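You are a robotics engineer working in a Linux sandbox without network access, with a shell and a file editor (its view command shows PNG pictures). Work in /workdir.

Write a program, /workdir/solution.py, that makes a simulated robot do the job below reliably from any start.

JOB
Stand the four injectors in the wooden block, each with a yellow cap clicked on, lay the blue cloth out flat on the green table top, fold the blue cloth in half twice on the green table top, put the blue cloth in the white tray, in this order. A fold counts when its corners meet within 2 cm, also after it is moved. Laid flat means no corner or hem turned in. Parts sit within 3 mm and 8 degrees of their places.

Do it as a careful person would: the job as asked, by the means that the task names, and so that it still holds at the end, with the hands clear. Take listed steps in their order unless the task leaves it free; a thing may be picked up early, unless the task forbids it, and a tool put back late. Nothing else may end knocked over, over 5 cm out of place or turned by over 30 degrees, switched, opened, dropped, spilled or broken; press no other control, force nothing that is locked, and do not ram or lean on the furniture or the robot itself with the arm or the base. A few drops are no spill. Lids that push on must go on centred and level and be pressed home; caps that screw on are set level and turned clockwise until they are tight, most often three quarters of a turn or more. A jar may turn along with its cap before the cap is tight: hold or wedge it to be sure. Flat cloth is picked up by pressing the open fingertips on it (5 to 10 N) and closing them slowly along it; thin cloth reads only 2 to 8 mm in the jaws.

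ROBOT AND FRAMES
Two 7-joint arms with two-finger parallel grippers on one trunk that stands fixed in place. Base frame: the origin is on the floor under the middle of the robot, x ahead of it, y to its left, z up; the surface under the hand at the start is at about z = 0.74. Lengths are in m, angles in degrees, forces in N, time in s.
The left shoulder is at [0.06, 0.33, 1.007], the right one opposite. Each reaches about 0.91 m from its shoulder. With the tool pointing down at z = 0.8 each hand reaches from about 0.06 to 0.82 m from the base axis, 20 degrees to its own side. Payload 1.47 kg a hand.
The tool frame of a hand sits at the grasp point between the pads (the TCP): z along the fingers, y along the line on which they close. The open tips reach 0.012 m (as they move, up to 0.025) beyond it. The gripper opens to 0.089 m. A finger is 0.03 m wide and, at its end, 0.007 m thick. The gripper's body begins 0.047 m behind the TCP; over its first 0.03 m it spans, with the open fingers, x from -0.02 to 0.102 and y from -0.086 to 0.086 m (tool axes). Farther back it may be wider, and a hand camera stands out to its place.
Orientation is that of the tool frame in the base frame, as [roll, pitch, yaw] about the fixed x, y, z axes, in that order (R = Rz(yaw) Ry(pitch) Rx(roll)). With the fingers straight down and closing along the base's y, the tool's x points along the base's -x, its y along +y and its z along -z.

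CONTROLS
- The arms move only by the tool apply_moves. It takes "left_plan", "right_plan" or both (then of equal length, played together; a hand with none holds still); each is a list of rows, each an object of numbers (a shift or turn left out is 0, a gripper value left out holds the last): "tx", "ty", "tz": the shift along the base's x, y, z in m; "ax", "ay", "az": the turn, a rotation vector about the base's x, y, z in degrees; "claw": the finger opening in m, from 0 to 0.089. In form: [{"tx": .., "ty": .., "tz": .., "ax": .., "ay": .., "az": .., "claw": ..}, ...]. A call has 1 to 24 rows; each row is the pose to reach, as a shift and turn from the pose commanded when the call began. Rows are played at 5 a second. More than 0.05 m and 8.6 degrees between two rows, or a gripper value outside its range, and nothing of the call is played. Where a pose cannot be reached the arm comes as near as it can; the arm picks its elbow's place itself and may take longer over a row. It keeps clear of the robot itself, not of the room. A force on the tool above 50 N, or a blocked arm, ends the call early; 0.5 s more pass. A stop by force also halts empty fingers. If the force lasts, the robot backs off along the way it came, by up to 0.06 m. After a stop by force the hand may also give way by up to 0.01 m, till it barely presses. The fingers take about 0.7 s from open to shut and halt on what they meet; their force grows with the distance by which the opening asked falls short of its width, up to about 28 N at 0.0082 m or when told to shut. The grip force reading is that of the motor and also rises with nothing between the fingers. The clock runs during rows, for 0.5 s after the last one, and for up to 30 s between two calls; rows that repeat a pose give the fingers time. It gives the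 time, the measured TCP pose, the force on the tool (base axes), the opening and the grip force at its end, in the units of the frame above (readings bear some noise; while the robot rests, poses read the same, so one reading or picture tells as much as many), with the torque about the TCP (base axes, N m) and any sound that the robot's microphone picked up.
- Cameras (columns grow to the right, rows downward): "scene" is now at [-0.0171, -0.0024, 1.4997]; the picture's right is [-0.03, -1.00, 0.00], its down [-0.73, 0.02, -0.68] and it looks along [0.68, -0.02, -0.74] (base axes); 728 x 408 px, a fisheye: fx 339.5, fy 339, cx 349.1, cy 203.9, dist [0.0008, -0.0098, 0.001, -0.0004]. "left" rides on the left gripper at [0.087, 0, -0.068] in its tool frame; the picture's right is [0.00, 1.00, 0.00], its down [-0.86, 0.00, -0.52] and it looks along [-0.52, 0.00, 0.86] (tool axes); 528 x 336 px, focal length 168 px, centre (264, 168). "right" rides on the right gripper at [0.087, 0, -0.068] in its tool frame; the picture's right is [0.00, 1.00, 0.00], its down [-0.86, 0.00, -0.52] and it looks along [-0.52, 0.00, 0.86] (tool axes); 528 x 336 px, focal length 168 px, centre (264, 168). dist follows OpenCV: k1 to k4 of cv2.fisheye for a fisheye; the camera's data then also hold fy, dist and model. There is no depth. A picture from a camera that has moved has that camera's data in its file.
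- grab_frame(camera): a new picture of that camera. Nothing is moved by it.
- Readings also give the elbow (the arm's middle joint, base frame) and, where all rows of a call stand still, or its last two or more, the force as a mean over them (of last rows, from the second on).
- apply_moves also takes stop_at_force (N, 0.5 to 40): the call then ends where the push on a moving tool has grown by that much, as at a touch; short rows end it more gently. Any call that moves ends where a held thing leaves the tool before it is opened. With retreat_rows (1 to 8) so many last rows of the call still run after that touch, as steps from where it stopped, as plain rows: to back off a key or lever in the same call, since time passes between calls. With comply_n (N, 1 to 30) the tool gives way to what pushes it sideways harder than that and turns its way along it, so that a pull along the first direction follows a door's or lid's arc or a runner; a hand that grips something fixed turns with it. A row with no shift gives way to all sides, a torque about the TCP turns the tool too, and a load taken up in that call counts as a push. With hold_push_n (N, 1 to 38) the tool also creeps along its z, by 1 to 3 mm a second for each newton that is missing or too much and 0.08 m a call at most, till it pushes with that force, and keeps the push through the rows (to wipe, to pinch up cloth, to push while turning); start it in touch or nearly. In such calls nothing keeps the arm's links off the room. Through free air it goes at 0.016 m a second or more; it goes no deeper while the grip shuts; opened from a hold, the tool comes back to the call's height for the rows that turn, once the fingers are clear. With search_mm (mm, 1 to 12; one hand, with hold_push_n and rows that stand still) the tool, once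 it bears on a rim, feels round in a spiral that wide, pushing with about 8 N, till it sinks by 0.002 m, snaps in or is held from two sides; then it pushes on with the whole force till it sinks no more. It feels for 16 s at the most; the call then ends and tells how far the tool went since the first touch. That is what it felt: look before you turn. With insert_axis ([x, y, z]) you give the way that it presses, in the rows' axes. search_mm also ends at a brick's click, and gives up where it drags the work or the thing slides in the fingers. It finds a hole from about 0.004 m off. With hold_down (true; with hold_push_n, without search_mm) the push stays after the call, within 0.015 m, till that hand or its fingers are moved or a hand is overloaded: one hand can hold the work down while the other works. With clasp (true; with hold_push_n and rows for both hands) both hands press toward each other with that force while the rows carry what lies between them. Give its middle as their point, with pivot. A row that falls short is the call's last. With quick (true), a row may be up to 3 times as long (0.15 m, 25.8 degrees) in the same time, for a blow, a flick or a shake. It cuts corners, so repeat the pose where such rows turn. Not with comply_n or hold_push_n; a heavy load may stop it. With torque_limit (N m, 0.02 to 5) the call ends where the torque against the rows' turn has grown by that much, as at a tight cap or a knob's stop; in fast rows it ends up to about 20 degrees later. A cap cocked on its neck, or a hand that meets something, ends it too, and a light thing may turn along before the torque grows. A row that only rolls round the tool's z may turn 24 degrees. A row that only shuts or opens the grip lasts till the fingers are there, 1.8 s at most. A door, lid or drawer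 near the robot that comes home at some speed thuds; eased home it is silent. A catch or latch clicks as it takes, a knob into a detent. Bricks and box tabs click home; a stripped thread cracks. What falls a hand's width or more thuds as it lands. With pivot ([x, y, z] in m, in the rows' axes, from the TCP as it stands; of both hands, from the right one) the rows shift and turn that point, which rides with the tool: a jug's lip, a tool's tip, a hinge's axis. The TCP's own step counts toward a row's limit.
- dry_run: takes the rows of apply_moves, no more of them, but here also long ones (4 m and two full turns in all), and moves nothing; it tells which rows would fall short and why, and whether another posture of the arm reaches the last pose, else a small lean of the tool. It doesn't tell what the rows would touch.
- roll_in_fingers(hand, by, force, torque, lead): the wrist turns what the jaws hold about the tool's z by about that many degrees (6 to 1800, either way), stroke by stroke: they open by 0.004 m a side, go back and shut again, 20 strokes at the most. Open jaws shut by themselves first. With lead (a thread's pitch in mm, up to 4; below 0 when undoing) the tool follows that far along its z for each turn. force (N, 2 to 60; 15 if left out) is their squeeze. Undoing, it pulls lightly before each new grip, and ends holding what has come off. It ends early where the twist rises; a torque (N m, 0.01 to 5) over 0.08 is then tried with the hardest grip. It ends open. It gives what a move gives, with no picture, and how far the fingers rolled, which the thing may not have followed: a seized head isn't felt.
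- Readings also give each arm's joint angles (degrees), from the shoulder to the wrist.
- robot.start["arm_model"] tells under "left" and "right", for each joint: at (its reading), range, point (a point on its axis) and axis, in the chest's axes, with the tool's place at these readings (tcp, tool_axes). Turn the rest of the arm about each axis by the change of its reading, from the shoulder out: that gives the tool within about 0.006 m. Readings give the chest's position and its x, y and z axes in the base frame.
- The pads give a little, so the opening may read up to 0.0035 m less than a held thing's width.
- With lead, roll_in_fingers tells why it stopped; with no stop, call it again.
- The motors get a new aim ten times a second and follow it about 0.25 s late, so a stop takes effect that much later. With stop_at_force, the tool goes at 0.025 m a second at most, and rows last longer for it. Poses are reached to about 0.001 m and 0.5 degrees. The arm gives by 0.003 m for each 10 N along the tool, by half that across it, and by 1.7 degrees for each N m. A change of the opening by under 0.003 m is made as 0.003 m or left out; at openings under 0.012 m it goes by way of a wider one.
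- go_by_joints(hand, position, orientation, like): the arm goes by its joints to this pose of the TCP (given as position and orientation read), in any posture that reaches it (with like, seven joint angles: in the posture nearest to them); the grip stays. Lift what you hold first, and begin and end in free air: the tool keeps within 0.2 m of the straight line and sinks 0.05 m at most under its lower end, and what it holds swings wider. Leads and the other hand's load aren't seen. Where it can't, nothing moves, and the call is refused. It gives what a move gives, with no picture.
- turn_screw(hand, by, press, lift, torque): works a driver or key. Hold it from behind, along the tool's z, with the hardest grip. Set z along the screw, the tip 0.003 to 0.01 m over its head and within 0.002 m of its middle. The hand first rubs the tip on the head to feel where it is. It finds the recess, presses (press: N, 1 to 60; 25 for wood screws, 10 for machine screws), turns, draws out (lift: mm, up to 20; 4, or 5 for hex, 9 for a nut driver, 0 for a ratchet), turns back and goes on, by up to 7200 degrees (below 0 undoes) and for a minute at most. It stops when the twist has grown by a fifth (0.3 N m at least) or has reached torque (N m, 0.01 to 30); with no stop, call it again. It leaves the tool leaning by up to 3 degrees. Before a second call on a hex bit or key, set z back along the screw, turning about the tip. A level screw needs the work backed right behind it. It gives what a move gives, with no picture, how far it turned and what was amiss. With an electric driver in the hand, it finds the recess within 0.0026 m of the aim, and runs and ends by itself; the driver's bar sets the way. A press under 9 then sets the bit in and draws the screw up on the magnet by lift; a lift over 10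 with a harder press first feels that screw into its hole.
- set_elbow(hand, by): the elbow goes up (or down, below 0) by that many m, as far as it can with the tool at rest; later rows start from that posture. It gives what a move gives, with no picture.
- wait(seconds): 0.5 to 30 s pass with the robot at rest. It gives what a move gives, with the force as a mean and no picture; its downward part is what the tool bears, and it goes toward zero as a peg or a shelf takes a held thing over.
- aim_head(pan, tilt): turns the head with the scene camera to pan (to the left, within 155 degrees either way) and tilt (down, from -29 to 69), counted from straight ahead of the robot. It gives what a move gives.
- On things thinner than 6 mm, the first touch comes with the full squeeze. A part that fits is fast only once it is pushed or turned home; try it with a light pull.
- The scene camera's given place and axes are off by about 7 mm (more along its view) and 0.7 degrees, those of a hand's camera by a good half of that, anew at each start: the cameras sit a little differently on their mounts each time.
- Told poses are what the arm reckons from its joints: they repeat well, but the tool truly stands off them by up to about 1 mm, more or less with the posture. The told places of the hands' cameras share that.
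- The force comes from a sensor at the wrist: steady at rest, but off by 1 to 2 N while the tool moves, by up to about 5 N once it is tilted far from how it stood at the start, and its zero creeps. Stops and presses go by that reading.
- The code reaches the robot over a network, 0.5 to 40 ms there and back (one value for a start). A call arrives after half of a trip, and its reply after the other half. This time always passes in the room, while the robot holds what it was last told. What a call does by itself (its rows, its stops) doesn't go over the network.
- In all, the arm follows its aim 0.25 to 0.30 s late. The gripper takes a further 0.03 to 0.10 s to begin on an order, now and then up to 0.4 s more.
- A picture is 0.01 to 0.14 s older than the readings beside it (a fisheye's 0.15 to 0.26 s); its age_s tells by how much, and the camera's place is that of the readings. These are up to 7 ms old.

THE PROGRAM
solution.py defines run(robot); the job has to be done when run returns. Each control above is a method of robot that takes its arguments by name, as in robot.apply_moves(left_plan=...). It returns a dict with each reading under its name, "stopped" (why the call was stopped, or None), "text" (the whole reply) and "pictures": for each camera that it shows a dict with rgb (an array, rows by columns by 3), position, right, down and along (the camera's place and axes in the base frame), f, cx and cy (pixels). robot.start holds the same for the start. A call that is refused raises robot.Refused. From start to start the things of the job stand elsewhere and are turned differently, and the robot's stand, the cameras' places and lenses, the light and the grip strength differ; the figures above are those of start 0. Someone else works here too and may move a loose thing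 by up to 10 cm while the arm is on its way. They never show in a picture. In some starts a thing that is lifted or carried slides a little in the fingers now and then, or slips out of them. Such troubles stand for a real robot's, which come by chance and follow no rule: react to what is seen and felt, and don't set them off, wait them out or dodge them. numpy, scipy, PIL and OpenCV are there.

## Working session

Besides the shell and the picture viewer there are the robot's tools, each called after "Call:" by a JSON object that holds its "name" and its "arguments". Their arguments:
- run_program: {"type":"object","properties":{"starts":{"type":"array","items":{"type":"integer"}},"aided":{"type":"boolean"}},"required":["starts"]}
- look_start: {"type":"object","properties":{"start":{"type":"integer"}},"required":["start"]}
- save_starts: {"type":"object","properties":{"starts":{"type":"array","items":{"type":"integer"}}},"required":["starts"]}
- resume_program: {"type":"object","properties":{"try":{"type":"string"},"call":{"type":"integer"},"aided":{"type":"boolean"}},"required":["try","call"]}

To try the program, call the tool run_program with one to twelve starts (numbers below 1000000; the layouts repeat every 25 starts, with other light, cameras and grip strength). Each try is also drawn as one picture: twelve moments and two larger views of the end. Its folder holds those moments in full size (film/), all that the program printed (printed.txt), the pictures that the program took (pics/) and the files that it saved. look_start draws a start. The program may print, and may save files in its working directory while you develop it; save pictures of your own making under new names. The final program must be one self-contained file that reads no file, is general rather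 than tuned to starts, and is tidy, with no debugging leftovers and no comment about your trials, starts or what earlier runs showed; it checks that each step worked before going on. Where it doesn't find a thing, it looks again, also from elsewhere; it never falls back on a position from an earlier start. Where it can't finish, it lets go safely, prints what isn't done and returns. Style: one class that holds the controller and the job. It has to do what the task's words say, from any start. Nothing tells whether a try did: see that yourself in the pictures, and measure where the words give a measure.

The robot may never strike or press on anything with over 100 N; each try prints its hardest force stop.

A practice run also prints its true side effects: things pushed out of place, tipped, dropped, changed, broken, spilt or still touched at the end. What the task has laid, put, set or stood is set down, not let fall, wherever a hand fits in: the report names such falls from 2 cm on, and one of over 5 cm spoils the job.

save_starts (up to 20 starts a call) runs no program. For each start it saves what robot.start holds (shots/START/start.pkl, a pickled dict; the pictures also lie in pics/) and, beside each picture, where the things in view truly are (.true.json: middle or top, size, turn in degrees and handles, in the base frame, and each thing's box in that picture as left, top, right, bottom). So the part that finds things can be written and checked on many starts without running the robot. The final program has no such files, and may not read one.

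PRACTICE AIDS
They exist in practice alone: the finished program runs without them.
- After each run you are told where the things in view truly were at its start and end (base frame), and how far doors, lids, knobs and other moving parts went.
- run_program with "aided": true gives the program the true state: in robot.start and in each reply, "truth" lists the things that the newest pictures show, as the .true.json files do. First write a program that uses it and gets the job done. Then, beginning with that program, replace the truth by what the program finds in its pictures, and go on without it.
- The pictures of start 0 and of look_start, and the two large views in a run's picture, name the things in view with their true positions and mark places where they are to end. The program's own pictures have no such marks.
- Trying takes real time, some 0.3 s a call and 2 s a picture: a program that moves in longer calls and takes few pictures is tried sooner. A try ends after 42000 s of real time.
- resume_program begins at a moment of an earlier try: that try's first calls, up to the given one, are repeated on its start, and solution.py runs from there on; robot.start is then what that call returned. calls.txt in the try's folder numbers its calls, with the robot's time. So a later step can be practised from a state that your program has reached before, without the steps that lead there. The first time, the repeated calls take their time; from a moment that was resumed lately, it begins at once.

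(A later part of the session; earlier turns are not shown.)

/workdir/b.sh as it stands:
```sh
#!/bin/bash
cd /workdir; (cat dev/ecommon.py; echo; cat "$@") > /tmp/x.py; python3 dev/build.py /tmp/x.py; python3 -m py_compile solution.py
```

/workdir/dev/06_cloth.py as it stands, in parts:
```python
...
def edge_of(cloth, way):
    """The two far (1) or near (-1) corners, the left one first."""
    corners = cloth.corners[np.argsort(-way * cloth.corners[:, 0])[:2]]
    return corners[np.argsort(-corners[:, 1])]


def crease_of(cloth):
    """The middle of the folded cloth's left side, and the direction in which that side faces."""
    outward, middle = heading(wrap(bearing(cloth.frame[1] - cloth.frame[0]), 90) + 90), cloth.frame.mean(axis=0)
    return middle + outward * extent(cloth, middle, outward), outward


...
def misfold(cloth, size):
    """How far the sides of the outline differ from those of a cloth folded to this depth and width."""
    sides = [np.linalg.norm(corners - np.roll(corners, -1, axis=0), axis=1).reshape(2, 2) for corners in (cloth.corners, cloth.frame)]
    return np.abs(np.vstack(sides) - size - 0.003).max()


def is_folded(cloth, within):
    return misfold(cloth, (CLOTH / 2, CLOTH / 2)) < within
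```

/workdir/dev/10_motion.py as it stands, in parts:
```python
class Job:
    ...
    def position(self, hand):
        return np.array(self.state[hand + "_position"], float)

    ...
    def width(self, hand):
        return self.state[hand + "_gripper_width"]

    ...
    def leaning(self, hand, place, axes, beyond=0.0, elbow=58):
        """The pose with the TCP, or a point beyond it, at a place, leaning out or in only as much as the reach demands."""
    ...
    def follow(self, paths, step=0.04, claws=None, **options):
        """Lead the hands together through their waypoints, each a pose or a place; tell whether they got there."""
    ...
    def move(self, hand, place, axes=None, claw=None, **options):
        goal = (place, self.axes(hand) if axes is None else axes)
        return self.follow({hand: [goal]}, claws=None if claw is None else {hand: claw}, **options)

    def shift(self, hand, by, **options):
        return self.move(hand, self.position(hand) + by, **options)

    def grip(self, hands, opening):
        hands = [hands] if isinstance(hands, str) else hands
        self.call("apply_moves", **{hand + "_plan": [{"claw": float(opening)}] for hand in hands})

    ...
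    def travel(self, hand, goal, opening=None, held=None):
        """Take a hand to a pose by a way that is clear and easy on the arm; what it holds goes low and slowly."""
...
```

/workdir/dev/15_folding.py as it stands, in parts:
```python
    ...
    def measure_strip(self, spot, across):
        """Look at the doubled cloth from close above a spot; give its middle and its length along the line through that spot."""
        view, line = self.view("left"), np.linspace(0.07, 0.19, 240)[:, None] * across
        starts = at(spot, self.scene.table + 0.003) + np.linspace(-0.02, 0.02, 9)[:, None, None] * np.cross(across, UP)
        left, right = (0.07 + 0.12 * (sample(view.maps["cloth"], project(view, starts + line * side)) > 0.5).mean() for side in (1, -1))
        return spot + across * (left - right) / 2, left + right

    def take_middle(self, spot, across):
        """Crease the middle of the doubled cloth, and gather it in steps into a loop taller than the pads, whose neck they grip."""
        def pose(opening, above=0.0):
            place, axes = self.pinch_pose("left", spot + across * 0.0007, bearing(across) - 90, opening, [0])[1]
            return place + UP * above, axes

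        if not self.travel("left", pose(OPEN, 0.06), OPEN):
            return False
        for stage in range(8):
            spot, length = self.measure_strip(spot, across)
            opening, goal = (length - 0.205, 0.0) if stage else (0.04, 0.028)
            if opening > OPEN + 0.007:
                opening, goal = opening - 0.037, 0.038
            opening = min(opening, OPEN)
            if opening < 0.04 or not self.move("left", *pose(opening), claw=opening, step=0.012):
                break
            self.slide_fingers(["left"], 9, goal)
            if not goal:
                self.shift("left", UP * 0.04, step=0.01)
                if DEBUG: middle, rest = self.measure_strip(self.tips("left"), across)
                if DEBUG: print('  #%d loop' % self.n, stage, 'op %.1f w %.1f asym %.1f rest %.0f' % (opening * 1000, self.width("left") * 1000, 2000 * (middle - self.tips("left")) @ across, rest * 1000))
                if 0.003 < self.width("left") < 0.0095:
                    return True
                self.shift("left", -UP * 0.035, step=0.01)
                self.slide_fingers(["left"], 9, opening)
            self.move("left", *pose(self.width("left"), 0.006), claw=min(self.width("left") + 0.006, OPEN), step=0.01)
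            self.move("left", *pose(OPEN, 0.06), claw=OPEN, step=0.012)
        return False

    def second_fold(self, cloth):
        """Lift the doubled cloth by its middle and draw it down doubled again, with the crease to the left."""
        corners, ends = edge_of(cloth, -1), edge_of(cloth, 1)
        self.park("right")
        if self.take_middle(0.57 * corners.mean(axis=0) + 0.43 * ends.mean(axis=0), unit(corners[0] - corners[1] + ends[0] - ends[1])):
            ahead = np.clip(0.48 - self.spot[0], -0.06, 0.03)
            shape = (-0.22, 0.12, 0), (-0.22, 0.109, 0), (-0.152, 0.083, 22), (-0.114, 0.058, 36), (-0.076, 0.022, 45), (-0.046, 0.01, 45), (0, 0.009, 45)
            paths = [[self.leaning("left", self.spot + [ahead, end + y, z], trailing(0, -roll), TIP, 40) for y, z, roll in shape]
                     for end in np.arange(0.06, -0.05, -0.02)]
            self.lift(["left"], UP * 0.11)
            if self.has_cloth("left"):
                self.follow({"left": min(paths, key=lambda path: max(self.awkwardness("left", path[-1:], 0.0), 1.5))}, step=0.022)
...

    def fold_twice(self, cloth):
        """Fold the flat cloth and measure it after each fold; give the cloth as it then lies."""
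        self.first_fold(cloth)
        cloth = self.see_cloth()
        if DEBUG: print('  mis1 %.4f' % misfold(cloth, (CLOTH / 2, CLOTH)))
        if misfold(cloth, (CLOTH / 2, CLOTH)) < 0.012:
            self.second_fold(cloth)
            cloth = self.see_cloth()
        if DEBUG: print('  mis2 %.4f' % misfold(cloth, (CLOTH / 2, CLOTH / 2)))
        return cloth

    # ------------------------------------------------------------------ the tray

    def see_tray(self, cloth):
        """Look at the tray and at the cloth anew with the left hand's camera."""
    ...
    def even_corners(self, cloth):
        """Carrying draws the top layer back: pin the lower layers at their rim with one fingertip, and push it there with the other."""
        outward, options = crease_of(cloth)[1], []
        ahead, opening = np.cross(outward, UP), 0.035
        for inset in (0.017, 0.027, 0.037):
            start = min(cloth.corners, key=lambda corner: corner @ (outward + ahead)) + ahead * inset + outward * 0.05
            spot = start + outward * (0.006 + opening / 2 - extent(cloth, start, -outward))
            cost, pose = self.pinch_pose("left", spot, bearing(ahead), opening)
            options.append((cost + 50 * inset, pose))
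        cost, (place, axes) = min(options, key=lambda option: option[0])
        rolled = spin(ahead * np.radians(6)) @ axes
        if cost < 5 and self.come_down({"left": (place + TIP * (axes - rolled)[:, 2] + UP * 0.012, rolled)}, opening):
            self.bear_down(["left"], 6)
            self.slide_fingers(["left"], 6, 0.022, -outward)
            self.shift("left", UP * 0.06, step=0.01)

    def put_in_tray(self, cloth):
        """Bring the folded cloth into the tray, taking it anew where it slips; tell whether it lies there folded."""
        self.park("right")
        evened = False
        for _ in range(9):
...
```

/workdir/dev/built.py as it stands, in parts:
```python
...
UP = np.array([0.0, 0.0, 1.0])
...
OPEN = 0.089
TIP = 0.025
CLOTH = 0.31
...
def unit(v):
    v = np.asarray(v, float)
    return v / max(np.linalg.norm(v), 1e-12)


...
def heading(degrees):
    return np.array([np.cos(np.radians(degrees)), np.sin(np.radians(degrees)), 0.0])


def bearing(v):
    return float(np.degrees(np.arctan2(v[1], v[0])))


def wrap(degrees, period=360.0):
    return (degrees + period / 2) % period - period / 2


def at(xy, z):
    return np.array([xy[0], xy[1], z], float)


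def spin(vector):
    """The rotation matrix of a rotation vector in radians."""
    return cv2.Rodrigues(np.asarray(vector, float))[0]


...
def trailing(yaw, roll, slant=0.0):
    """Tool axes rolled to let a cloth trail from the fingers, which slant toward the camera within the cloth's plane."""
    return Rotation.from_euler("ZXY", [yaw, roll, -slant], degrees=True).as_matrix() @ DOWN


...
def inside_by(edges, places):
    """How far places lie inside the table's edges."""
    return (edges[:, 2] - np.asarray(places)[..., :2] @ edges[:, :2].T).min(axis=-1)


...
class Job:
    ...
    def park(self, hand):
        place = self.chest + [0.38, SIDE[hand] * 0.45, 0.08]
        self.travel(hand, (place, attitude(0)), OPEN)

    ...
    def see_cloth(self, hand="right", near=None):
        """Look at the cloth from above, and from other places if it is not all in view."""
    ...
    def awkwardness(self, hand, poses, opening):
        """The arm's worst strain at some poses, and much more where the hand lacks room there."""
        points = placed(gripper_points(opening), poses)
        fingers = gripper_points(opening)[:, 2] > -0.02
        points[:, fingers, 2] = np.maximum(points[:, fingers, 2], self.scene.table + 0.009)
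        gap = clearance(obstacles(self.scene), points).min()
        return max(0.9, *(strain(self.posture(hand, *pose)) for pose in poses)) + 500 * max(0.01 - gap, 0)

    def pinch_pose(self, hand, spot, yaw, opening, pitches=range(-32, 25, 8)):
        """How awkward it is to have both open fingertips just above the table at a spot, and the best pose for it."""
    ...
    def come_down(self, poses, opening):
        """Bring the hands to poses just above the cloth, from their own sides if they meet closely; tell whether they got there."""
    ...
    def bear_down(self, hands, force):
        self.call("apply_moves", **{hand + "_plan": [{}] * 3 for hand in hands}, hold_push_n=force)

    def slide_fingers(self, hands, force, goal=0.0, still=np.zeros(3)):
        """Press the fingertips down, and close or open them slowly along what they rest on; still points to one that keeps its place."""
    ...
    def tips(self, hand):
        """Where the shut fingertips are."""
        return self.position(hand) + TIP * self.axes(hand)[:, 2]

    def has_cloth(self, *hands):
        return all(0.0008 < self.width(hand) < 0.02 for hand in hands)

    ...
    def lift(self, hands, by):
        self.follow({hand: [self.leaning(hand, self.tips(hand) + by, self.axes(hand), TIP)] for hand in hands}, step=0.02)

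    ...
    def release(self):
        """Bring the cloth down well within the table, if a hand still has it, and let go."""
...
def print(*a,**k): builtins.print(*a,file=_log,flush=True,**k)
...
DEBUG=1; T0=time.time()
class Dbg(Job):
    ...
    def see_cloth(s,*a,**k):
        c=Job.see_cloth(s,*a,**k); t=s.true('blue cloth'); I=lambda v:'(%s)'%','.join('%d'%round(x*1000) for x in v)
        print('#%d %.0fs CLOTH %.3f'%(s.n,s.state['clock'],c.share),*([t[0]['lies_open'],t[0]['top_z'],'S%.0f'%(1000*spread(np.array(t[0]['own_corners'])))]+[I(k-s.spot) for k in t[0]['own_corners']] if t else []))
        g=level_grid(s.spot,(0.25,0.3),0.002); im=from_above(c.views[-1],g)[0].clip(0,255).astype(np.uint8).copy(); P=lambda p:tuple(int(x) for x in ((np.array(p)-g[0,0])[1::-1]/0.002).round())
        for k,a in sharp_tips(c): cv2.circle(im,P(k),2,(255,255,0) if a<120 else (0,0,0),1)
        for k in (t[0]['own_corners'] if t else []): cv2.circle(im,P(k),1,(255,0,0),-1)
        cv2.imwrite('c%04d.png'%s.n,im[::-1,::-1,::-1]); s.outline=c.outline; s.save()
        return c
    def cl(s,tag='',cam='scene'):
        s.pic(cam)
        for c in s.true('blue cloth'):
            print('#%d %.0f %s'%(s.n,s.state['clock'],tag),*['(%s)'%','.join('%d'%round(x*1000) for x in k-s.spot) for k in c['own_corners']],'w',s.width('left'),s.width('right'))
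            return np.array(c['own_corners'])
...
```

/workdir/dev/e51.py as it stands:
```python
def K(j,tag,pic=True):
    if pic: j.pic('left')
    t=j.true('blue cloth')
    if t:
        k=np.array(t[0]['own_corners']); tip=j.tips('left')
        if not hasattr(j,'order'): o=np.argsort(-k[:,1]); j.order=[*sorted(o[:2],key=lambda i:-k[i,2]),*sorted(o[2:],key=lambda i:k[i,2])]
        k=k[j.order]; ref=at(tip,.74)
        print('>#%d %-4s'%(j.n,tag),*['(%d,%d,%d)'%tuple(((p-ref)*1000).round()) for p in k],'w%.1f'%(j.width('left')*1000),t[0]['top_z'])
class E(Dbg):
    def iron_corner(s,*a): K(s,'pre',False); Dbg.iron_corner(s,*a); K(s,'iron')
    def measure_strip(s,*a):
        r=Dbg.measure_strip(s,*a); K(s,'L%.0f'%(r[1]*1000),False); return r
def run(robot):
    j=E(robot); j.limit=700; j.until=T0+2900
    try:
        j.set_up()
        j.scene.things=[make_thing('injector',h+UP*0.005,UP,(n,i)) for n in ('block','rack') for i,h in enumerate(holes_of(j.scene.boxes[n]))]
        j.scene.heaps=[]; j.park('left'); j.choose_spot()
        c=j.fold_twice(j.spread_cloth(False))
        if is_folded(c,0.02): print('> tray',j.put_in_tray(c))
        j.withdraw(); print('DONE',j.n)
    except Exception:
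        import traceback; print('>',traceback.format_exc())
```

```bash
cd /workdir && cp dev/15_folding.py dev/keep_15_ctx18.txt && cp dev/06_cloth.py dev/keep_06_ctx18.txt && python3 - <<'PY'
p='dev/15_folding.py'; s=open(p).read()
a=s.index('    def take_middle('); b=s.index('    def fold_twice(')
s=s[:a]+'''    def take_middle(self, spot, across):
        """Crease the middle of the doubled cloth, and gather it in steps into a loop taller than the pads, whose neck they grip."""
        def pose(opening, above=0.0):
            place, axes = self.pinch_pose("left", spot + across * 0.0007, bearing(across) - 90, opening, [0])[1]
            return place + UP * above, axes

        if not self.travel("left", pose(OPEN, 0.06), OPEN):
            return False
        for stage in range(8):
            spot, length = self.measure_strip(spot, across)
            opening, goal = (length - 0.205, 0.0) if stage else (0.04, 0.022)
            if opening > OPEN + 0.007:
                opening, goal = opening - 0.037, 0.04
            opening = min(opening, OPEN)
            if opening < 0.04 or not self.move("left", *pose(opening), claw=opening, step=0.012):
                break
            self.slide_fingers(["left"], 9, goal, across * (stage == 0))
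            if not goal:
                self.shift("left", UP * 0.04, step=0.01)
                if self.width("left") > 0.009:
                    self.move("left", *pose(self.width("left"), 0.009), step=0.012)
                    self.grip("left", 0.034)
                    spot = self.measure_strip(spot, across)[0]
                    self.move("left", *pose(0.034), claw=0.034, step=0.012)
                    self.slide_fingers(["left"], 9)
                    self.shift("left", UP * 0.04, step=0.01)
                if DEBUG: middle, rest = self.measure_strip(self.tips("left"), across)
                if DEBUG: print('  #%d loop' % self.n, stage, 'op %.1f w %.1f asym %.1f rest %.0f' % (opening * 1000, self.width("left") * 1000, 2000 * (middle - self.tips("left")) @ across, rest * 1000))
                if 0.003 < self.width("left") < 0.0095:
                    return True
                self.shift("left", -UP * 0.035, step=0.01)
                self.slide_fingers(["left"], 9, opening)
            self.move("left", *pose(self.width("left"), 0.006), claw=min(self.width("left") + 0.006, OPEN), step=0.01)
            self.move("left", *pose(OPEN, 0.06), claw=OPEN, step=0.012)
        return False

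    def second_fold(self, cloth):
        """Lift the doubled cloth by its middle and draw it down doubled again, aslant over the table's edge, which combs out its corners."""
        corners, ends = edge_of(cloth, -1), edge_of(cloth, 1)
        self.park("right")
        if self.take_middle(0.57 * corners.mean(axis=0) + 0.43 * ends.mean(axis=0), unit(corners[0] - corners[1] + ends[0] - ends[1])):
            start = self.spot - [inside_by(self.scene.edges, self.spot) + 0.012, 0, 0]
            shape = (0, 0.145, 0), (0, 0.109, 0), (0.068, 0.083, 22), (0.106, 0.058, 36), (0.144, 0.022, 45), (0.174, 0.01, 45), (0.25, 0.009, 45)
            paths = [[self.leaning("left", start + [0, side, z] + heading(45) * ahead, trailing(-45, -roll), TIP, 40) for ahead, z, roll in shape]
                     for side in (-0.14, -0.16, -0.12, -0.18, -0.1, -0.2)]
            self.lift(["left"], UP * 0.11)
            if DEBUG: print('  land', *('%.1f' % self.awkwardness("left", [path[0], path[-1]], 0.0) for path in paths))
            if self.has_cloth("left"):
                self.follow({"left": min(paths, key=lambda path: max(self.awkwardness("left", [path[0], path[-1]], 0.0), 1.5))}, step=0.022)
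        self.release()

'''+s[b:]
s=s.replace('''            self.second_fold(cloth)
            cloth = self.see_cloth()
''','''            self.second_fold(cloth)
            cloth = self.see_cloth()
        if is_folded(cloth, 0.02):
            if DEBUG: print('  mis2 %.4f' % misfold(cloth, (CLOTH / 2, CLOTH / 2)))
            self.park("right")
            self.even_corners(cloth)
            cloth = self.see_cloth("left")
''')
s=s.replace('''        rolled = spin(ahead * np.radians(6)) @ axes
        if cost < 5 and self.come_down({"left": (place + TIP * (axes - rolled)[:, 2] + UP * 0.012, rolled)}, opening):
            self.bear_down(["left"], 6)
            self.slide_fingers(["left"], 6, 0.022, -outward)
            self.shift("left", UP * 0.06, step=0.01)
''','''        rolled = spin(ahead * np.radians(6)) @ axes
        above = place + TIP * (axes - rolled)[:, 2] + UP * 0.012
        if cost < 5 and self.come_down({"left": (above, rolled)}, opening):
            for rise in (0.0, 0.045):
                self.bear_down(["left"], 6)
                self.slide_fingers(["left"], 6, 0.022, -outward)
                self.move("left", at(self.position("left"), above[2]), step=0.01)
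                self.move("left", above + UP * rise, claw=opening, step=0.01)
                if DEBUG: self.cl('nudge', 'left')
''')
s=s.replace('"""Carrying draws the top layer back: pin','"""Handling draws the top layer back: pin')
open(p,'w').write(s)
p='dev/06_cloth.py'; s=open(p).read()
s=s.replace('''    """The middle of the folded cloth's left side, and the direction in which that side faces."""
    outward, middle = heading(wrap(bearing(cloth.frame[1] - cloth.frame[0]), 90) + 90), cloth.frame.mean(axis=0)''','''    """The middle of the folded cloth's far left side, and the direction in which that side faces."""
    outward, middle = heading(wrap(bearing(cloth.frame[1] - cloth.frame[0]) - 65, 90) + 65), cloth.frame.mean(axis=0)''')
open(p,'w').write(s)
PY
sed -i '/def iron_corner/d' dev/e51.py; grep -n -A4 "def grip" dev/10_motion.py; ./b.sh dev/e51.py
```

```text
152:    def grip(self, hands, opening):
153-        hands = [hands] if isinstance(hands, str) else hands
154-        self.call("apply_moves", **{hand + "_plan": [{"claw": float(opening)}] for hand in hands})
155-
156-    def swing(self, hand, place, axes):
```

Call:
{"name": "run_program", "arguments": {"starts": [250,251,252,255,256,257,262,263], "aided": true}}

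```text
start 250: the program ran to its end; ended at 712 s after 304 calls; force stops 0; side effects: none; picture: runs/138_start250/film.png
truly, at the start (base frame, m): tested injector middle [0.479, 0.44, 0.765], turned 80.0 degrees; tested injector middle [0.352, 0.429, 0.765], turned 96.0 degrees; tested injector middle [0.52, 0.402, 0.802], turned -90.0 degrees; tested injector middle [0.52, 0.356, 0.802], turned -90.0 degrees; yellow dust cap middle [0.3, 0.455, 0.759], turned 31.0 degrees; yellow dust cap middle [0.313, 0.287, 0.747], turned -14.0 degrees; yellow dust cap middle [0.359, 0.501, 0.759], turned -96.0 degrees; yellow dust cap middle [0.324, 0.373, 0.759], turned 127.0 degrees; blue cloth middle [0.406, -0.185, 0.763], its own corners [[0.502, -0.134, 0.741], [0.456, -0.232, 0.741], [0.359, -0.193, 0.801], [0.428, -0.095, 0.741]], 21% lying open; green table top top [0.62, 0.24, 0.74], turned -90.0 degrees; cloth tray top [0.719, 0.362, 0.744], turned -97.0 degrees; carrying block middle [0.422, 0.425, 0.777], turned -90.0 degrees; red peg middle [0.635, -0.105, 0.746], turned -4.0 degrees; yellow peg middle [0.635, -0.155, 0.746], turned 5.0 degrees; injector board middle [0.43, 0.425, 0.77], turned -90.0 degrees; peg tin middle [0.745, -0.125, 0.755], turned 0.0 degrees
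truly, at the end (base frame, m): tested injector middle [0.479, 0.44, 0.765], turned 80.0 degrees; tested injector middle [0.352, 0.429, 0.765], turned 96.0 degrees; tested injector middle [0.52, 0.402, 0.802], turned -90.0 degrees; tested injector middle [0.52, 0.356, 0.802], turned -90.0 degrees; yellow dust cap middle [0.3, 0.455, 0.759], turned 31.0 degrees; yellow dust cap middle [0.313, 0.287, 0.747], turned -14.0 degrees; yellow dust cap middle [0.359, 0.501, 0.759], turned -96.0 degrees; yellow dust cap middle [0.324, 0.373, 0.759], turned 127.0 degrees; blue cloth middle [0.394, 0.079, 0.742], its own corners [[0.319, 0.241, 0.746], [0.319, 0.234, 0.741], [0.322, -0.083, 0.741], [0.32, -0.076, 0.742]], 50% lying open; green table top top [0.62, 0.24, 0.74], turned -90.0 degrees; cloth tray top [0.719, 0.362, 0.744], turned -97.0 degrees; carrying block middle [0.422, 0.425, 0.777], turned -90.0 degrees; injector board middle [0.43, 0.425, 0.77], turned -90.0 degrees; orange t-shirt middle [0.413, 0.705, 0.783], its own corners (two of the hem, then the upper outer ends) [[0.294, 0.705, 0.749], [0.452, 0.721, 0.745], [0.314, 0.59, 0.756], [0.335, 0.786, 0.749]], the middle of its top edge [0.541, 0.634, 0.746], 14% lying open; laundry tray middle [0.42, 0.697, 0.762], turned -90.0 degrees

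start 251: the program ran to its end; ended at 424 s after 209 calls; force stops 0; side effects: none; picture: runs/138_start251/film.png
truly, at the start (base frame, m): tested injector middle [0.57, 0.344, 0.802], turned -90.0 degrees; tested injector middle [0.57, 0.298, 0.802], turned -90.0 degrees; tested injector middle [0.57, 0.252, 0.802], turned -90.0 degrees; tested injector middle [0.57, 0.206, 0.802], turned -90.0 degrees; yellow dust cap middle [0.528, 0.278, 0.759], turned -95.0 degrees; yellow dust cap middle [0.529, 0.33, 0.759], turned 143.0 degrees; yellow dust cap middle [0.407, 0.355, 0.759], turned 63.0 degrees; blue cloth middle [0.413, -0.366, 0.757], its own corners [[0.519, -0.292, 0.741], [0.479, -0.402, 0.741], [0.343, -0.378, 0.741], [0.331, -0.284, 0.741]], 29% lying open; green table top top [0.67, 0.09, 0.74], turned -90.0 degrees; cloth tray top [0.74, 0.275, 0.744], turned -90.0 degrees; carrying block middle [0.472, 0.275, 0.777], turned -90.0 degrees; injector board middle [0.48, 0.275, 0.77], turned -90.0 degrees; orange t-shirt middle [0.463, 0.555, 0.783], its own corners (two of the hem, then the upper outer ends) [[0.344, 0.555, 0.749], [0.502, 0.571, 0.745], [0.364, 0.44, 0.756], [0.385, 0.636, 0.749]], the middle of its top edge [0.591, 0.484, 0.746], 14% lying open; laundry tray middle [0.47, 0.547, 0.762], turned -90.0 degrees
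truly, at the end (base frame, m): tested injector middle [0.57, 0.344, 0.802], turned -90.0 degrees; tested injector middle [0.57, 0.298, 0.802], turned -90.0 degrees; tested injector middle [0.57, 0.252, 0.802], turned -90.0 degrees; tested injector middle [0.57, 0.206, 0.802], turned -90.0 degrees; blue cloth middle [0.459, -0.073, 0.746], its own corners [[0.349, -0.086, 0.743], [0.35, -0.089, 0.744], [0.356, -0.062, 0.75], [0.365, -0.072, 0.741]], 28% lying open; green table top top [0.67, 0.09, 0.74], turned -90.0 degrees; cloth tray top [0.74, 0.275, 0.744], turned -90.0 degrees; orange t-shirt middle [0.463, 0.555, 0.783], its own corners (two of the hem, then the upper outer ends) [[0.344, 0.555, 0.749], [0.502, 0.571, 0.745], [0.364, 0.44, 0.756], [0.385, 0.636, 0.749]], the middle of its top edge [0.591, 0.484, 0.746], 14% lying open; laundry tray middle [0.47, 0.547, 0.762], turned -90.0 degrees; carrying block middle [0.472, 0.275, 0.777], turned -90.0 degrees; injector board middle [0.48, 0.275, 0.77], turned -90.0 degrees

start 252: the program ran to its end; ended at 645 s after 301 calls; force stops 0; side effects: none; picture: runs/138_start252/film.png
truly, at the start (base frame, m): tested injector middle [0.52, 0.394, 0.802], turned -90.0 degrees; tested injector middle [0.48, 0.324, 0.765], turned 97.0 degrees; tested injector middle [0.52, 0.302, 0.802], turned -90.0 degrees; tested injector middle [0.521, 0.179, 0.753], turned -173.0 degrees; yellow dust cap middle [0.368, 0.358, 0.759], turned 149.0 degrees; yellow dust cap middle [0.357, 0.415, 0.759], turned 63.0 degrees; yellow dust cap middle [0.311, 0.294, 0.759], turned 176.0 degrees; yellow dust cap middle [0.323, 0.23, 0.759], turned -57.0 degrees; blue cloth middle [0.406, -0.314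, 0.758], its own corners [[0.52, -0.283, 0.758], [0.465, -0.36, 0.741], [0.354, -0.352, 0.741], [0.396, -0.221, 0.742]], 25% lying open; green table top top [0.62, 0.14, 0.74], turned -90.0 degrees; cloth tray top [0.728, 0.295, 0.744], turned -103.0 degrees; carrying block middle [0.422, 0.325, 0.777], turned -90.0 degrees; injector board middle [0.43, 0.325, 0.77], turned -90.0 degrees; orange t-shirt middle [0.413, 0.605, 0.783], its own corners (two of the hem, then the upper outer ends) [[0.294, 0.605, 0.749], [0.452, 0.621, 0.745], [0.314, 0.49, 0.756], [0.335, 0.686, 0.749]], the middle of its top edge [0.541, 0.534, 0.746], 14% lying open; red peg middle [0.635, -0.205, 0.746], turned -4.0 degrees; laundry tray middle [0.42, 0.597, 0.762], turned -90.0 degrees
truly, at the end (base frame, m): tested injector middle [0.52, 0.394, 0.802], turned -90.0 degrees; tested injector middle [0.48, 0.324, 0.765], turned 97.0 degrees; tested injector middle [0.52, 0.302, 0.802], turned -90.0 degrees; tested injector middle [0.523, 0.178, 0.752], turned -137.0 degrees; yellow dust cap middle [0.323, 0.23, 0.759], turned -57.0 degrees; blue cloth middle [0.416, 0.007, 0.748], its own corners [[0.314, 0.003, 0.742], [0.307, -0.002, 0.744], [0.317, 0.025, 0.744], [0.319, 0.006, 0.741]], 24% lying open; green table top top [0.62, 0.14, 0.74], turned -90.0 degrees; cloth tray top [0.728, 0.295, 0.744], turned -103.0 degrees; carrying block middle [0.422, 0.325, 0.777], turned -90.0 degrees; orange t-shirt middle [0.413, 0.605, 0.783], its own corners (two of the hem, then the upper outer ends) [[0.294, 0.605, 0.749], [0.452, 0.621, 0.745], [0.314, 0.49, 0.756], [0.335, 0.686, 0.749]], the middle of its top edge [0.541, 0.534, 0.746], 14% lying open; injector board middle [0.43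, 0.325, 0.77], turned -90.0 degrees; laundry tray middle [0.42, 0.597, 0.762], turned -90.0 degrees

start 255: the program ran to its end; ended at 726 s after 336 calls; force stops 0; side effects: none; picture: runs/138_start255/film.png
truly, at the start (base frame, m): tested injector middle [0.57, 0.344, 0.802], turned -90.0 degrees; tested injector middle [0.57, 0.298, 0.802], turned -90.0 degrees; tested injector middle [0.57, 0.252, 0.802], turned -90.0 degrees; tested injector middle [0.57, 0.206, 0.802], turned -90.0 degrees; yellow dust cap middle [0.357, 0.352, 0.759], turned 44.0 degrees; yellow dust cap middle [0.392, 0.323, 0.759], turned -179.0 degrees; yellow dust cap middle [0.358, 0.251, 0.759], turned -65.0 degrees; yellow dust cap middle [0.534, 0.341, 0.759], turned -178.0 degrees; blue cloth middle [0.464, -0.365, 0.757], its own corners [[0.593, -0.367, 0.741], [0.509, -0.436, 0.741], [0.407, -0.371, 0.741], [0.472, -0.239, 0.741]], 30% lying open; green table top top [0.67, 0.09, 0.74], turned -90.0 degrees; cloth tray top [0.754, 0.264, 0.744], turned -95.0 degrees; carrying block middle [0.472, 0.275, 0.777], turned -90.0 degrees; injector board middle [0.48, 0.275, 0.77], turned -90.0 degrees
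truly, at the end (base frame, m): tested injector middle [0.57, 0.344, 0.802], turned -90.0 degrees; tested injector middle [0.57, 0.298, 0.802], turned -90.0 degrees; tested injector middle [0.57, 0.252, 0.802], turned -90.0 degrees; tested injector middle [0.57, 0.206, 0.802], turned -90.0 degrees; yellow dust cap middle [0.358, 0.251, 0.759], turned -65.0 degrees; blue cloth middle [0.479, -0.028, 0.744], its own corners [[0.38, -0.016, 0.745], [0.382, -0.027, 0.741], [0.369, -0.045, 0.744], [0.374, -0.044, 0.745]], 28% lying open; green table top top [0.67, 0.09, 0.74], turned -90.0 degrees; cloth tray top [0.754, 0.264, 0.744], turned -95.0 degrees; orange t-shirt middle [0.463, 0.555, 0.783], its own corners (two of the hem, then the upper outer ends) [[0.344, 0.555, 0.749], [0.502, 0.571, 0.745], [0.364, 0.439, 0.756], [0.386, 0.636, 0.749]], the middle of its top edge [0.591, 0.484, 0.746], 14% lying open; laundry tray middle [0.47, 0.547, 0.762], turned -90.0 degrees; carrying block middle [0.472, 0.275, 0.777], turned -90.0 degrees; injector board middle [0.48, 0.275, 0.77], turned -90.0 degrees

start 256: the program ran to its end; ended at 737 s after 361 calls; force stops 0; side effects: none; picture: runs/138_start256/film.png
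truly, at the start (base frame, m): tested injector middle [0.283, 0.281, 0.765], turned 1.0 degrees; tested injector middle [0.47, 0.298, 0.802], turned -90.0 degrees; tested injector middle [0.431, 0.302, 0.765], turned -82.0 degrees; tested injector middle [0.29, 0.184, 0.764], turned 123.0 degrees; yellow dust cap middle [0.312, 0.333, 0.759], turned 59.0 degrees; yellow dust cap middle [0.48, 0.165, 0.747], turned -55.0 degrees; yellow dust cap middle [0.237, 0.203, 0.748], turned -90.0 degrees; yellow dust cap middle [0.251, 0.369, 0.759], turned -62.0 degrees; blue cloth middle [0.339, -0.38, 0.757], its own corners [[0.454, -0.371, 0.745], [0.395, -0.428, 0.741], [0.295, -0.393, 0.741], [0.236, -0.297, 0.741]], 29% lying open; green table top top [0.57, 0.09, 0.74], turned -90.0 degrees; cloth tray top [0.658, 0.263, 0.744], turned -88.0 degrees; carrying block middle [0.372, 0.275, 0.777], turned -90.0 degrees; injector board middle [0.38, 0.275, 0.77], turned -90.0 degrees; white tray middle [0.658, 0.263, 0.751], turned -88.0 degrees; orange t-shirt middle [0.363, 0.555, 0.783], its own corners (two of the hem, then the upper outer ends) [[0.244, 0.555, 0.749], [0.402, 0.571, 0.745], [0.264, 0.439, 0.756], [0.286, 0.636, 0.749]], the middle of its top edge [0.491, 0.484, 0.746], 14% lying open; laundry tray middle [0.37, 0.547, 0.762], turned -90.0 degrees
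truly, at the end (base frame, m): tested injector middle [0.283, 0.281, 0.765], turned 1.0 degrees; tested injector middle [0.47, 0.298, 0.802], turned -90.0 degrees; tested injector middle [0.431, 0.302, 0.765], turned -82.0 degrees; tested injector middle [0.29, 0.184, 0.764], turned 123.0 degrees; yellow dust cap middle [0.48, 0.165, 0.747], turned -55.0 degrees; yellow dust cap middle [0.237, 0.203, 0.748], turned -90.0 degrees; yellow dust cap middle [0.251, 0.369, 0.759], turned -62.0 degrees; blue cloth middle [0.644, 0.26, 0.75], its own corners [[0.57, 0.187, 0.751], [0.573, 0.185, 0.751], [0.564, 0.189, 0.745], [0.569, 0.189, 0.747]], 25% lying open; green table top top [0.57, 0.09, 0.74], turned -90.0 degrees; cloth tray top [0.658, 0.263, 0.744], turned -88.0 degrees; orange t-shirt middle [0.363, 0.555, 0.783], its own corners (two of the hem, then the upper outer ends) [[0.244, 0.555, 0.749], [0.402, 0.571, 0.745], [0.264, 0.439, 0.756], [0.286, 0.636, 0.749]], the middle of its top edge [0.491, 0.484, 0.746], 14% lying open; laundry tray middle [0.37, 0.547, 0.762], turned -90.0 degrees; carrying block middle [0.372, 0.275, 0.777], turned -90.0 degrees; injector board middle [0.38, 0.275, 0.77], turned -90.0 degrees; yellow peg middle [0.585, -0.305, 0.746], turned 5.0 degrees; red peg middle [0.585, -0.255, 0.746], turned -4.0 degrees

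start 257: the program ran to its end; ended at 937 s after 439 calls; force stops 0; side effects: none; picture: runs/138_start257/film.png
truly, at the start (base frame, m): tested injector middle [0.526, 0.408, 0.764], turned 25.0 degrees; tested injector middle [0.57, 0.348, 0.802], turned -90.0 degrees; tested injector middle [0.57, 0.302, 0.802], turned -90.0 degrees; tested injector middle [0.57, 0.256, 0.802], turned -90.0 degrees; yellow dust cap middle [0.361, 0.404, 0.759], turned 56.0 degrees; yellow dust cap middle [0.417, 0.417, 0.759], turned -14.0 degrees; yellow dust cap middle [0.423, 0.34, 0.759], turned 6.0 degrees; yellow dust cap middle [0.529, 0.365, 0.759], turned -113.0 degrees; blue cloth middle [0.448, -0.347, 0.76], its own corners [[0.546, -0.312, 0.741], [0.493, -0.415, 0.741], [0.369, -0.354, 0.741], [0.491, -0.298, 0.786]], 24% lying open; green table top top [0.67, 0.14, 0.74], turned -90.0 degrees; cloth tray top [0.778, 0.266, 0.744], turned -104.0 degrees; carrying block middle [0.472, 0.325, 0.777], turned -90.0 degrees; injector board middle [0.48, 0.325, 0.77], turned -90.0 degrees
truly, at the end (base frame, m): tested injector middle [0.526, 0.408, 0.764], turned 25.0 degrees; tested injector middle [0.57, 0.348, 0.802], turned -90.0 degrees; tested injector middle [0.57, 0.302, 0.802], turned -90.0 degrees; tested injector middle [0.57, 0.256, 0.802], turned -90.0 degrees; yellow dust cap middle [0.361, 0.404, 0.759], turned 56.0 degrees; yellow dust cap middle [0.529, 0.365, 0.759], turned -113.0 degrees; blue cloth middle [0.752, 0.244, 0.75], its own corners [[0.66, 0.188, 0.747], [0.662, 0.189, 0.749], [0.654, 0.235, 0.757], [0.66, 0.188, 0.745]], 27% lying open; green table top top [0.67, 0.14, 0.74], turned -90.0 degrees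; cloth tray top [0.778, 0.266, 0.744], turned -104.0 degrees; carrying block middle [0.472, 0.325, 0.777], turned -90.0 degrees; orange t-shirt middle [0.463, 0.606, 0.783], its own corners (two of the hem, then the upper outer ends) [[0.344, 0.606, 0.749], [0.502, 0.622, 0.745], [0.364, 0.49, 0.756], [0.385, 0.687, 0.749]], the middle of its top edge [0.591, 0.534, 0.746], 14% lying open; injector board middle [0.48, 0.325, 0.77], turned -90.0 degrees; laundry tray middle [0.47, 0.598, 0.762], turned -90.0 degrees

start 262: the program ran to its end; ended at 667 s after 334 calls; force stops 0; side effects: none; picture: runs/138_start262/film.png
truly, at the start (base frame, m): tested injector middle [0.52, 0.394, 0.802], turned -90.0 degrees; tested injector middle [0.481, 0.395, 0.764], turned -161.0 degrees; tested injector middle [0.461, 0.345, 0.764], turned 0.0 degrees; tested injector middle [0.479, 0.264, 0.781], turned -53.0 degrees; yellow dust cap middle [0.346, 0.268, 0.759], turned -115.0 degrees; yellow dust cap middle [0.331, 0.433, 0.748], turned 0.0 degrees; yellow dust cap middle [0.31, 0.193, 0.747], turned -105.0 degrees; yellow dust cap middle [0.372, 0.409, 0.759], turned -101.0 degrees; blue cloth middle [0.447, -0.34, 0.76], its own corners [[0.555, -0.309, 0.747], [0.512, -0.403, 0.741], [0.356, -0.345, 0.741], [0.445, -0.255, 0.748]], 24% lying open; green table top top [0.62, 0.14, 0.74], turned -90.0 degrees; cloth tray top [0.723, 0.309, 0.744], turned -86.0 degrees; carrying block middle [0.418, 0.325, 0.777], turned -91.0 degrees; injector board middle [0.43, 0.325, 0.77], turned -90.0 degrees; white tray middle [0.723, 0.309, 0.751], turned -86.0 degrees; orange t-shirt middle [0.413, 0.605, 0.783], its own corners (two of the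 hem, then the upper outer ends) [[0.294, 0.605, 0.749], [0.452, 0.621, 0.745], [0.314, 0.489, 0.756], [0.336, 0.686, 0.749]], the middle of its top edge [0.541, 0.534, 0.746], 14% lying open; laundry tray middle [0.42, 0.597, 0.762], turned -90.0 degrees
truly, at the end (base frame, m): tested injector middle [0.52, 0.394, 0.802], turned -90.0 degrees; tested injector middle [0.481, 0.395, 0.764], turned -161.0 degrees; tested injector middle [0.461, 0.345, 0.764], turned 0.0 degrees; tested injector middle [0.479, 0.264, 0.781], turned -53.0 degrees; yellow dust cap middle [0.31, 0.193, 0.747], turned -105.0 degrees; blue cloth middle [0.709, 0.302, 0.749], its own corners [[0.633, 0.231, 0.746], [0.642, 0.224, 0.746], [0.64, 0.226, 0.747], [0.638, 0.228, 0.745]], 26% lying open; green table top top [0.62, 0.14, 0.74], turned -90.0 degrees; cloth tray top [0.723, 0.309, 0.744], turned -86.0 degrees; carrying block middle [0.418, 0.325, 0.777], turned -91.0 degrees; orange t-shirt middle [0.413, 0.605, 0.783], its own corners (two of the hem, then the upper outer ends) [[0.294, 0.605, 0.749], [0.452, 0.621, 0.745], [0.314, 0.489, 0.756], [0.336, 0.686, 0.749]], the middle of its top edge [0.541, 0.534, 0.746], 14% lying open; injector board middle [0.43, 0.325, 0.77], turned -90.0 degrees; laundry tray middle [0.42, 0.597, 0.762], turned -90.0 degrees

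start 263: the program ran to its end; ended at 726 s after 318 calls; force stops 0; side effects: none; picture: runs/138_start263/film.png
truly, at the start (base frame, m): tested injector middle [0.67, 0.294, 0.802], turned -90.0 degrees; tested injector middle [0.67, 0.248, 0.802], turned -90.0 degrees; tested injector middle [0.67, 0.202, 0.802], turned -90.0 degrees; tested injector middle [0.67, 0.156, 0.802], turned -90.0 degrees; yellow dust cap middle [0.464, 0.317, 0.759], turned 75.0 degrees; yellow dust cap middle [0.458, 0.233, 0.759], turned 136.0 degrees; yellow dust cap middle [0.469, 0.177, 0.759], turned 54.0 degrees; blue cloth middle [0.558, -0.399, 0.757], its own corners [[0.683, -0.403, 0.741], [0.604, -0.473, 0.741], [0.48, -0.414, 0.741], [0.51, -0.272, 0.741]], 37% lying open; green table top top [0.77, 0.04, 0.74], turned -90.0 degrees; cloth tray top [0.871, 0.193, 0.744], turned -87.0 degrees; orange t-shirt middle [0.563, 0.505, 0.783], its own corners (two of the hem, then the upper outer ends) [[0.444, 0.505, 0.749], [0.602, 0.521, 0.745], [0.464, 0.39, 0.756], [0.485, 0.586, 0.749]], the middle of its top edge [0.691, 0.434, 0.746], 14% lying open; laundry tray middle [0.57, 0.497, 0.762], turned -90.0 degrees
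truly, at the end (base frame, m): tested injector middle [0.67, 0.294, 0.802], turned -90.0 degrees; tested injector middle [0.67, 0.248, 0.802], turned -90.0 degrees; tested injector middle [0.67, 0.202, 0.802], turned -90.0 degrees; tested injector middle [0.67, 0.156, 0.802], turned -90.0 degrees; yellow dust cap middle [0.464, 0.317, 0.759], turned 75.0 degrees; yellow dust cap middle [0.458, 0.233, 0.759], turned 136.0 degrees; yellow dust cap middle [0.624, 0.223, 0.759], turned -62.0 degrees; yellow dust cap middle [0.469, 0.177, 0.759], turned 54.0 degrees; blue cloth middle [0.544, -0.126, 0.742], its own corners [[0.473, -0.287, 0.741], [0.47, -0.279, 0.741], [0.47, 0.033, 0.742], [0.469, 0.031, 0.741]], 50% lying open; green table top top [0.77, 0.04, 0.74], turned -90.0 degrees; cloth tray top [0.871, 0.193, 0.744], turned -87.0 degrees; orange t-shirt middle [0.563, 0.505, 0.783], its own corners (two of the hem, then the upper outer ends) [[0.444, 0.505, 0.749], [0.602, 0.521, 0.745], [0.464, 0.39, 0.756], [0.485, 0.586, 0.749]], the middle of its top edge [0.691, 0.434, 0.746], 14% lying open; laundry tray middle [0.57, 0.497, 0.762], turned -90.0 degrees; carrying block middle [0.572, 0.225, 0.777], turned -90.0 degrees
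```

```bash
cd /workdir && ./h.sh 138
```

```text
250 
  #300 m1 18 S324(3,-317)(1,-310)(0,7) m2 164 DONE 304
251 
  #168 m1 6  2 op 84.4 w 3.5 asym -4.1 rest 226 S28(-16,-14)(-15,-17)(-9,10) m2 23 DONE 209
252 
  #232 m1 7  2 op 85.2 w 13.7 asym -13.7 rest 187  3 op 56.3 w 7.4 asym -14.2 rest 183 S29(-5,-3)(-12,-8)(-2,19) m2 25 DONE 301
255 
  #286 m1 9  2 op 84.3 w 4.3 asym 0.3 rest 171 S31(-13,-18)(-2,11)(-8,-17) m2 20 DONE 336
256 
  #231 m1 5  2 op 83.0 w 4.7 asym -3.2 rest 200 S17(-1,-12)(1,-13)(6,-10) m2 9 S16(-1,-13)(0,-13)(1,-14) m2 9 w0.0072 | TRAY sp24 S12(5,-1)(6,-1)(8,-3) m 18 | TRAY sp23 S12(5,0)(6,-2)(9,-4) m 16 DONE 361
257 
  #322 m1 7  2 op 81.9 w 4.7 asym -0.8 rest 208 S7(-2,-2)(-2,-4)(-1,3) m2 6 S7(-3,-3)(-3,-6)(-5,0) m2 5 w0.0101 | TRAY sp3 S49(0,0)(2,1)(-6,47) m 20 | TRAY sp3 S49(0,0)(2,1)(-6,47) m 20 DONE 439
262 
  #205 m1 7  2 op 82.5 w 3.3 asym -12.6 rest 202 S19(-7,-7)(-3,-19)(-3,-6) m2 10 S19(2,19)(-3,12)(-1,4) m2 6 w0.0073 | TRAY sp24 S11(-4,3)(5,-4)(2,-1) m 16 | TRAY sp24 S11(-5,3)(4,-4)(2,-2) m 13 DONE 334
263 
  #315 m1 14 S320(-3,8)(-4,318)(-3,320) m2 162 DONE 318
```

```bash
cd /workdir && for s in 251 252 255 256 257 262; do echo "== $s"; grep -E '^>|nudge|land' runs/138_start$s/log.txt | cut -c1-130; done; cat dev/g.py | head -20; cat last.sh pc.sh
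```

```text
== 251
>#172 L319 (-66,155,4) (-67,160,1) (-68,-159,1) (-68,-158,7) w88.9 0.747
>#179 L306 (-64,155,4) (-65,159,1) (-66,-152,1) (-67,-146,7) w88.9 0.754
>#186 L289 (-65,141,4) (-66,146,1) (-64,-150,1) (-65,-144,6) w88.9 0.762
>#192 L226 (-64,99,4) (-65,115,1) (-62,-118,1) (-63,-102,6) w3.5 0.821
  land 0.9 0.9 0.9 0.9 0.9 0.9
== 252
>#236 L318 (-68,157,3) (-67,159,1) (-68,-159,1) (-67,-156,3) w88.5 0.746
>#243 L308 (-65,157,4) (-64,159,1) (-66,-153,2) (-68,-142,3) w88.9 0.754
>#250 L290 (-62,143,4) (-61,145,1) (-64,-150,2) (-67,-139,3) w88.9 0.768
>#258 L220 (-66,103,4) (-65,105,1) (-66,-117,2) (-71,-102,3) w34.3 0.794
>#264 L187 (-68,82,3) (-68,84,1) (-68,-100,2) (-72,-83,2) w13.7 0.82
>#271 L261 (-65,123,4) (-65,126,1) (-60,-141,2) (-67,-125,3) w88.9 0.766
>#279 L217 (-65,99,4) (-64,101,1) (-65,-122,2) (-72,-103,1) w34.3 0.772
>#285 L183 (-61,83,4) (-61,86,1) (-66,-101,2) (-71,-82,1) w7.4 0.809
  land 0.9 0.9 0.9 0.9 0.9 0.9
== 255
>#291 L323 (-68,156,5) (-65,160,1) (-66,-157,1) (-67,-158,3) w88.3 0.749
>#298 L310 (-68,160,6) (-65,164,1) (-66,-147,1) (-72,-134,3) w88.8 0.757
>#305 L289 (-66,142,6) (-64,146,1) (-62,-145,1) (-69,-133,3) w88.8 0.769
>#313 L211 (-57,105,5) (-54,115,1) (-59,-105,1) (-72,-83,3) w33.6 0.798
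>#319 L171 (-58,73,4) (-60,88,1) (-59,-85,1) (-73,-61,1) w4.3 0.832
  land 0.9 0.9 0.9 0.9 0.9 0.9
== 256
>#235 L318 (-67,159,3) (-67,160,1) (-68,-157,4) (-67,-154,5) w88.7 0.748
>#242 L302 (-67,158,3) (-67,159,1) (-68,-143,4) (-66,-139,5) w88.3 0.758
>#249 L288 (-67,143,3) (-67,144,1) (-65,-144,4) (-63,-140,5) w88.7 0.764
>#255 L200 (-69,97,3) (-69,98,1) (-66,-100,3) (-64,-97,4) w4.7 0.824
  land 0.9 0.9 0.9 0.9 0.9 0.9
#279 602 nudge (-136,5,8) (-134,5,10) (-137,17,1) (-137,5,1) w 0.0344 0.0883
#285 608 nudge (-136,5,7) (-135,4,9) (-136,18,1) (-137,5,1) w 0.0344 0.0883
#339 702 nudge (185,241,11) (187,239,11) (179,242,5) (184,242,7) w 0.0352 0.0883
#345 708 nudge (185,242,11) (188,240,11) (179,244,5) (184,244,7) w 0.0348 0.0883
> tray True
== 257
>#328 L323 (-66,155,4) (-66,158,1) (-65,-160,1) (-67,-159,2) w88.9 0.749
>#335 L310 (-65,156,5) (-66,158,1) (-67,-145,1) (-69,-144,2) w88.9 0.758
>#342 L287 (-62,139,5) (-62,141,1) (-64,-142,1) (-65,-141,2) w88.6 0.77
>#348 L208 (-65,98,4) (-65,100,1) (-67,-100,1) (-69,-99,2) w4.7 0.821
  land 0.9 0.9 0.9 0.9 0.9 0.9
#373 818 nudge (-137,12,3) (-136,9,4) (-137,16,4) (-134,14,1) w 0.0349 0.0889
#379 825 nudge (-138,10,2) (-138,7,3) (-140,13,4) (-135,13,1) w 0.0349 0.0889
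> tray True
== 262
>#209 L323 (-67,156,3) (-68,158,1) (-68,-159,1) (-68,-158,3) w88.4 0.746
>#216 L309 (-63,158,3) (-64,159,1) (-55,-151,1) (-55,-149,4) w88.8 0.762
>#223 L288 (-63,142,3) (-63,143,1) (-54,-148,1) (-54,-146,4) w88.8 0.773
>#229 L202 (-52,100,3) (-51,103,1) (-44,-116,1) (-50,-106,4) w3.3 0.835
  land 0.9 0.9 0.9 0.9 0.9 0.9
#252 530 nudge (-135,-16,2) (-131,-28,3) (-126,-16,31) (-129,-9,1) w 0.0353 0.0884
#258 537 nudge (-136,-17,2) (-133,-29,1) (-134,-25,11) (-131,-10,1) w 0.0343 0.0884
#312 630 nudge (188,240,6) (197,233,6) (194,236,8) (193,237,5) w 0.0347 0.0884
#318 638 nudge (188,241,6) (197,234,6) (195,236,7) (193,238,5) w 0.0347 0.0884
> tray True
import sys,glob,cv2,numpy as np,re
rows=[]
for d in sys.argv[1:]:
    d=glob.glob('/workdir/runs/'+d+'*')[0]
    g=[int(l.split()[0]) for l in open(d+'/calls.txt') if l.split()[-1]=='grab_frame']
    fs=sorted(glob.glob(d+'/pics/*.png'),key=lambda f:int(f.split('/')[-1].split('_')[0]))[3:]; g=g[-len(fs):]
    n=[int(l.split()[0][1:]) for l in open(d+'/log.txt') if ' loop ' in l][0]
    ims=[cv2.imread(f) for k,f in zip(g,fs) if n-28<=k<=n][-5:]; del ims[1]
    ims=[cv2.resize(i[20:250,60:470],None,fx=0.75,fy=0.75,interpolation=cv2.INTER_AREA) for i in ims]
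    ims=[np.clip(i*(200/np.percentile(i,95)),0,255).astype(np.uint8) for i in ims]
    r=np.hstack(ims); cv2.putText(r,d[-3:],(2,12),0,0.45,(0,255,255),1); rows.append(r)
cv2.imwrite('/workdir/pics/m.png',np.vstack(rows))
#!/bin/bash
# last.sh scale cols RUN...: all left pictures of short runs
python3 - "$@" <<'PY'
import sys,glob,cv2,numpy as np
sc=float(sys.argv[1]); cols=int(sys.argv[2]); ims=[]
for r in sys.argv[3:]:
  for f in sorted(glob.glob('/workdir/runs/%s*/pics/*_left.png'%r))[1:]: ims.append(cv2.resize(cv2.imread(f)[30:320,40:490],None,fx=sc,fy=sc,interpolation=cv2.INTER_AREA))
while len(ims)%cols: ims.append(ims[0]*0)
cv2.imwrite('/workdir/pics/m.png',np.vstack([np.hstack(ims[k:k+cols]) for k in range(0,len(ims),cols)]))
PY
#!/bin/bash
# pc.sh RUN lo hi [scale cols]: pictures taken between two calls
python3 - "$@" <<'PY'
import sys,glob,cv2,numpy as np
d=glob.glob('/workdir/runs/'+sys.argv[1]+'*')[0]; sc=float(sys.argv[2]); cols=int(sys.argv[3])
g=[int(l.split()[0]) for l in open(d+'/calls.txt') if l.split()[-1]=='grab_frame']
fs=sorted(glob.glob(d+'/pics/*.png'),key=lambda f:int(f.split('/')[-1].split('_')[0]))[3:]; g=g[-len(fs):]
ims=[]
for a in sys.argv[4:]:
  lo,hi=(int(x) for x in (a.split('-')*2)[:2])
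  for n,f in zip(g,fs):
    if lo<=n<=hi:
        i=cv2.resize(cv2.imread(f),(int(528*sc),int(336*sc)),interpolation=cv2.INTER_AREA if sc<1 else cv2.INTER_CUBIC); cv2.putText(i,'#%d p%s'%(n,f.split('/')[-1].split('_')[0]),(2,12),0,0.4,(0,255,255),1); ims.append(i)
cols=min(cols,len(ims))
while len(ims)%cols: ims.append(ims[0]*0)
cv2.imwrite('/workdir/pics/m.png',np.vstack([np.hstack(ims[k:k+cols]) for k in range(0,len(ims),cols)]))
PY
```

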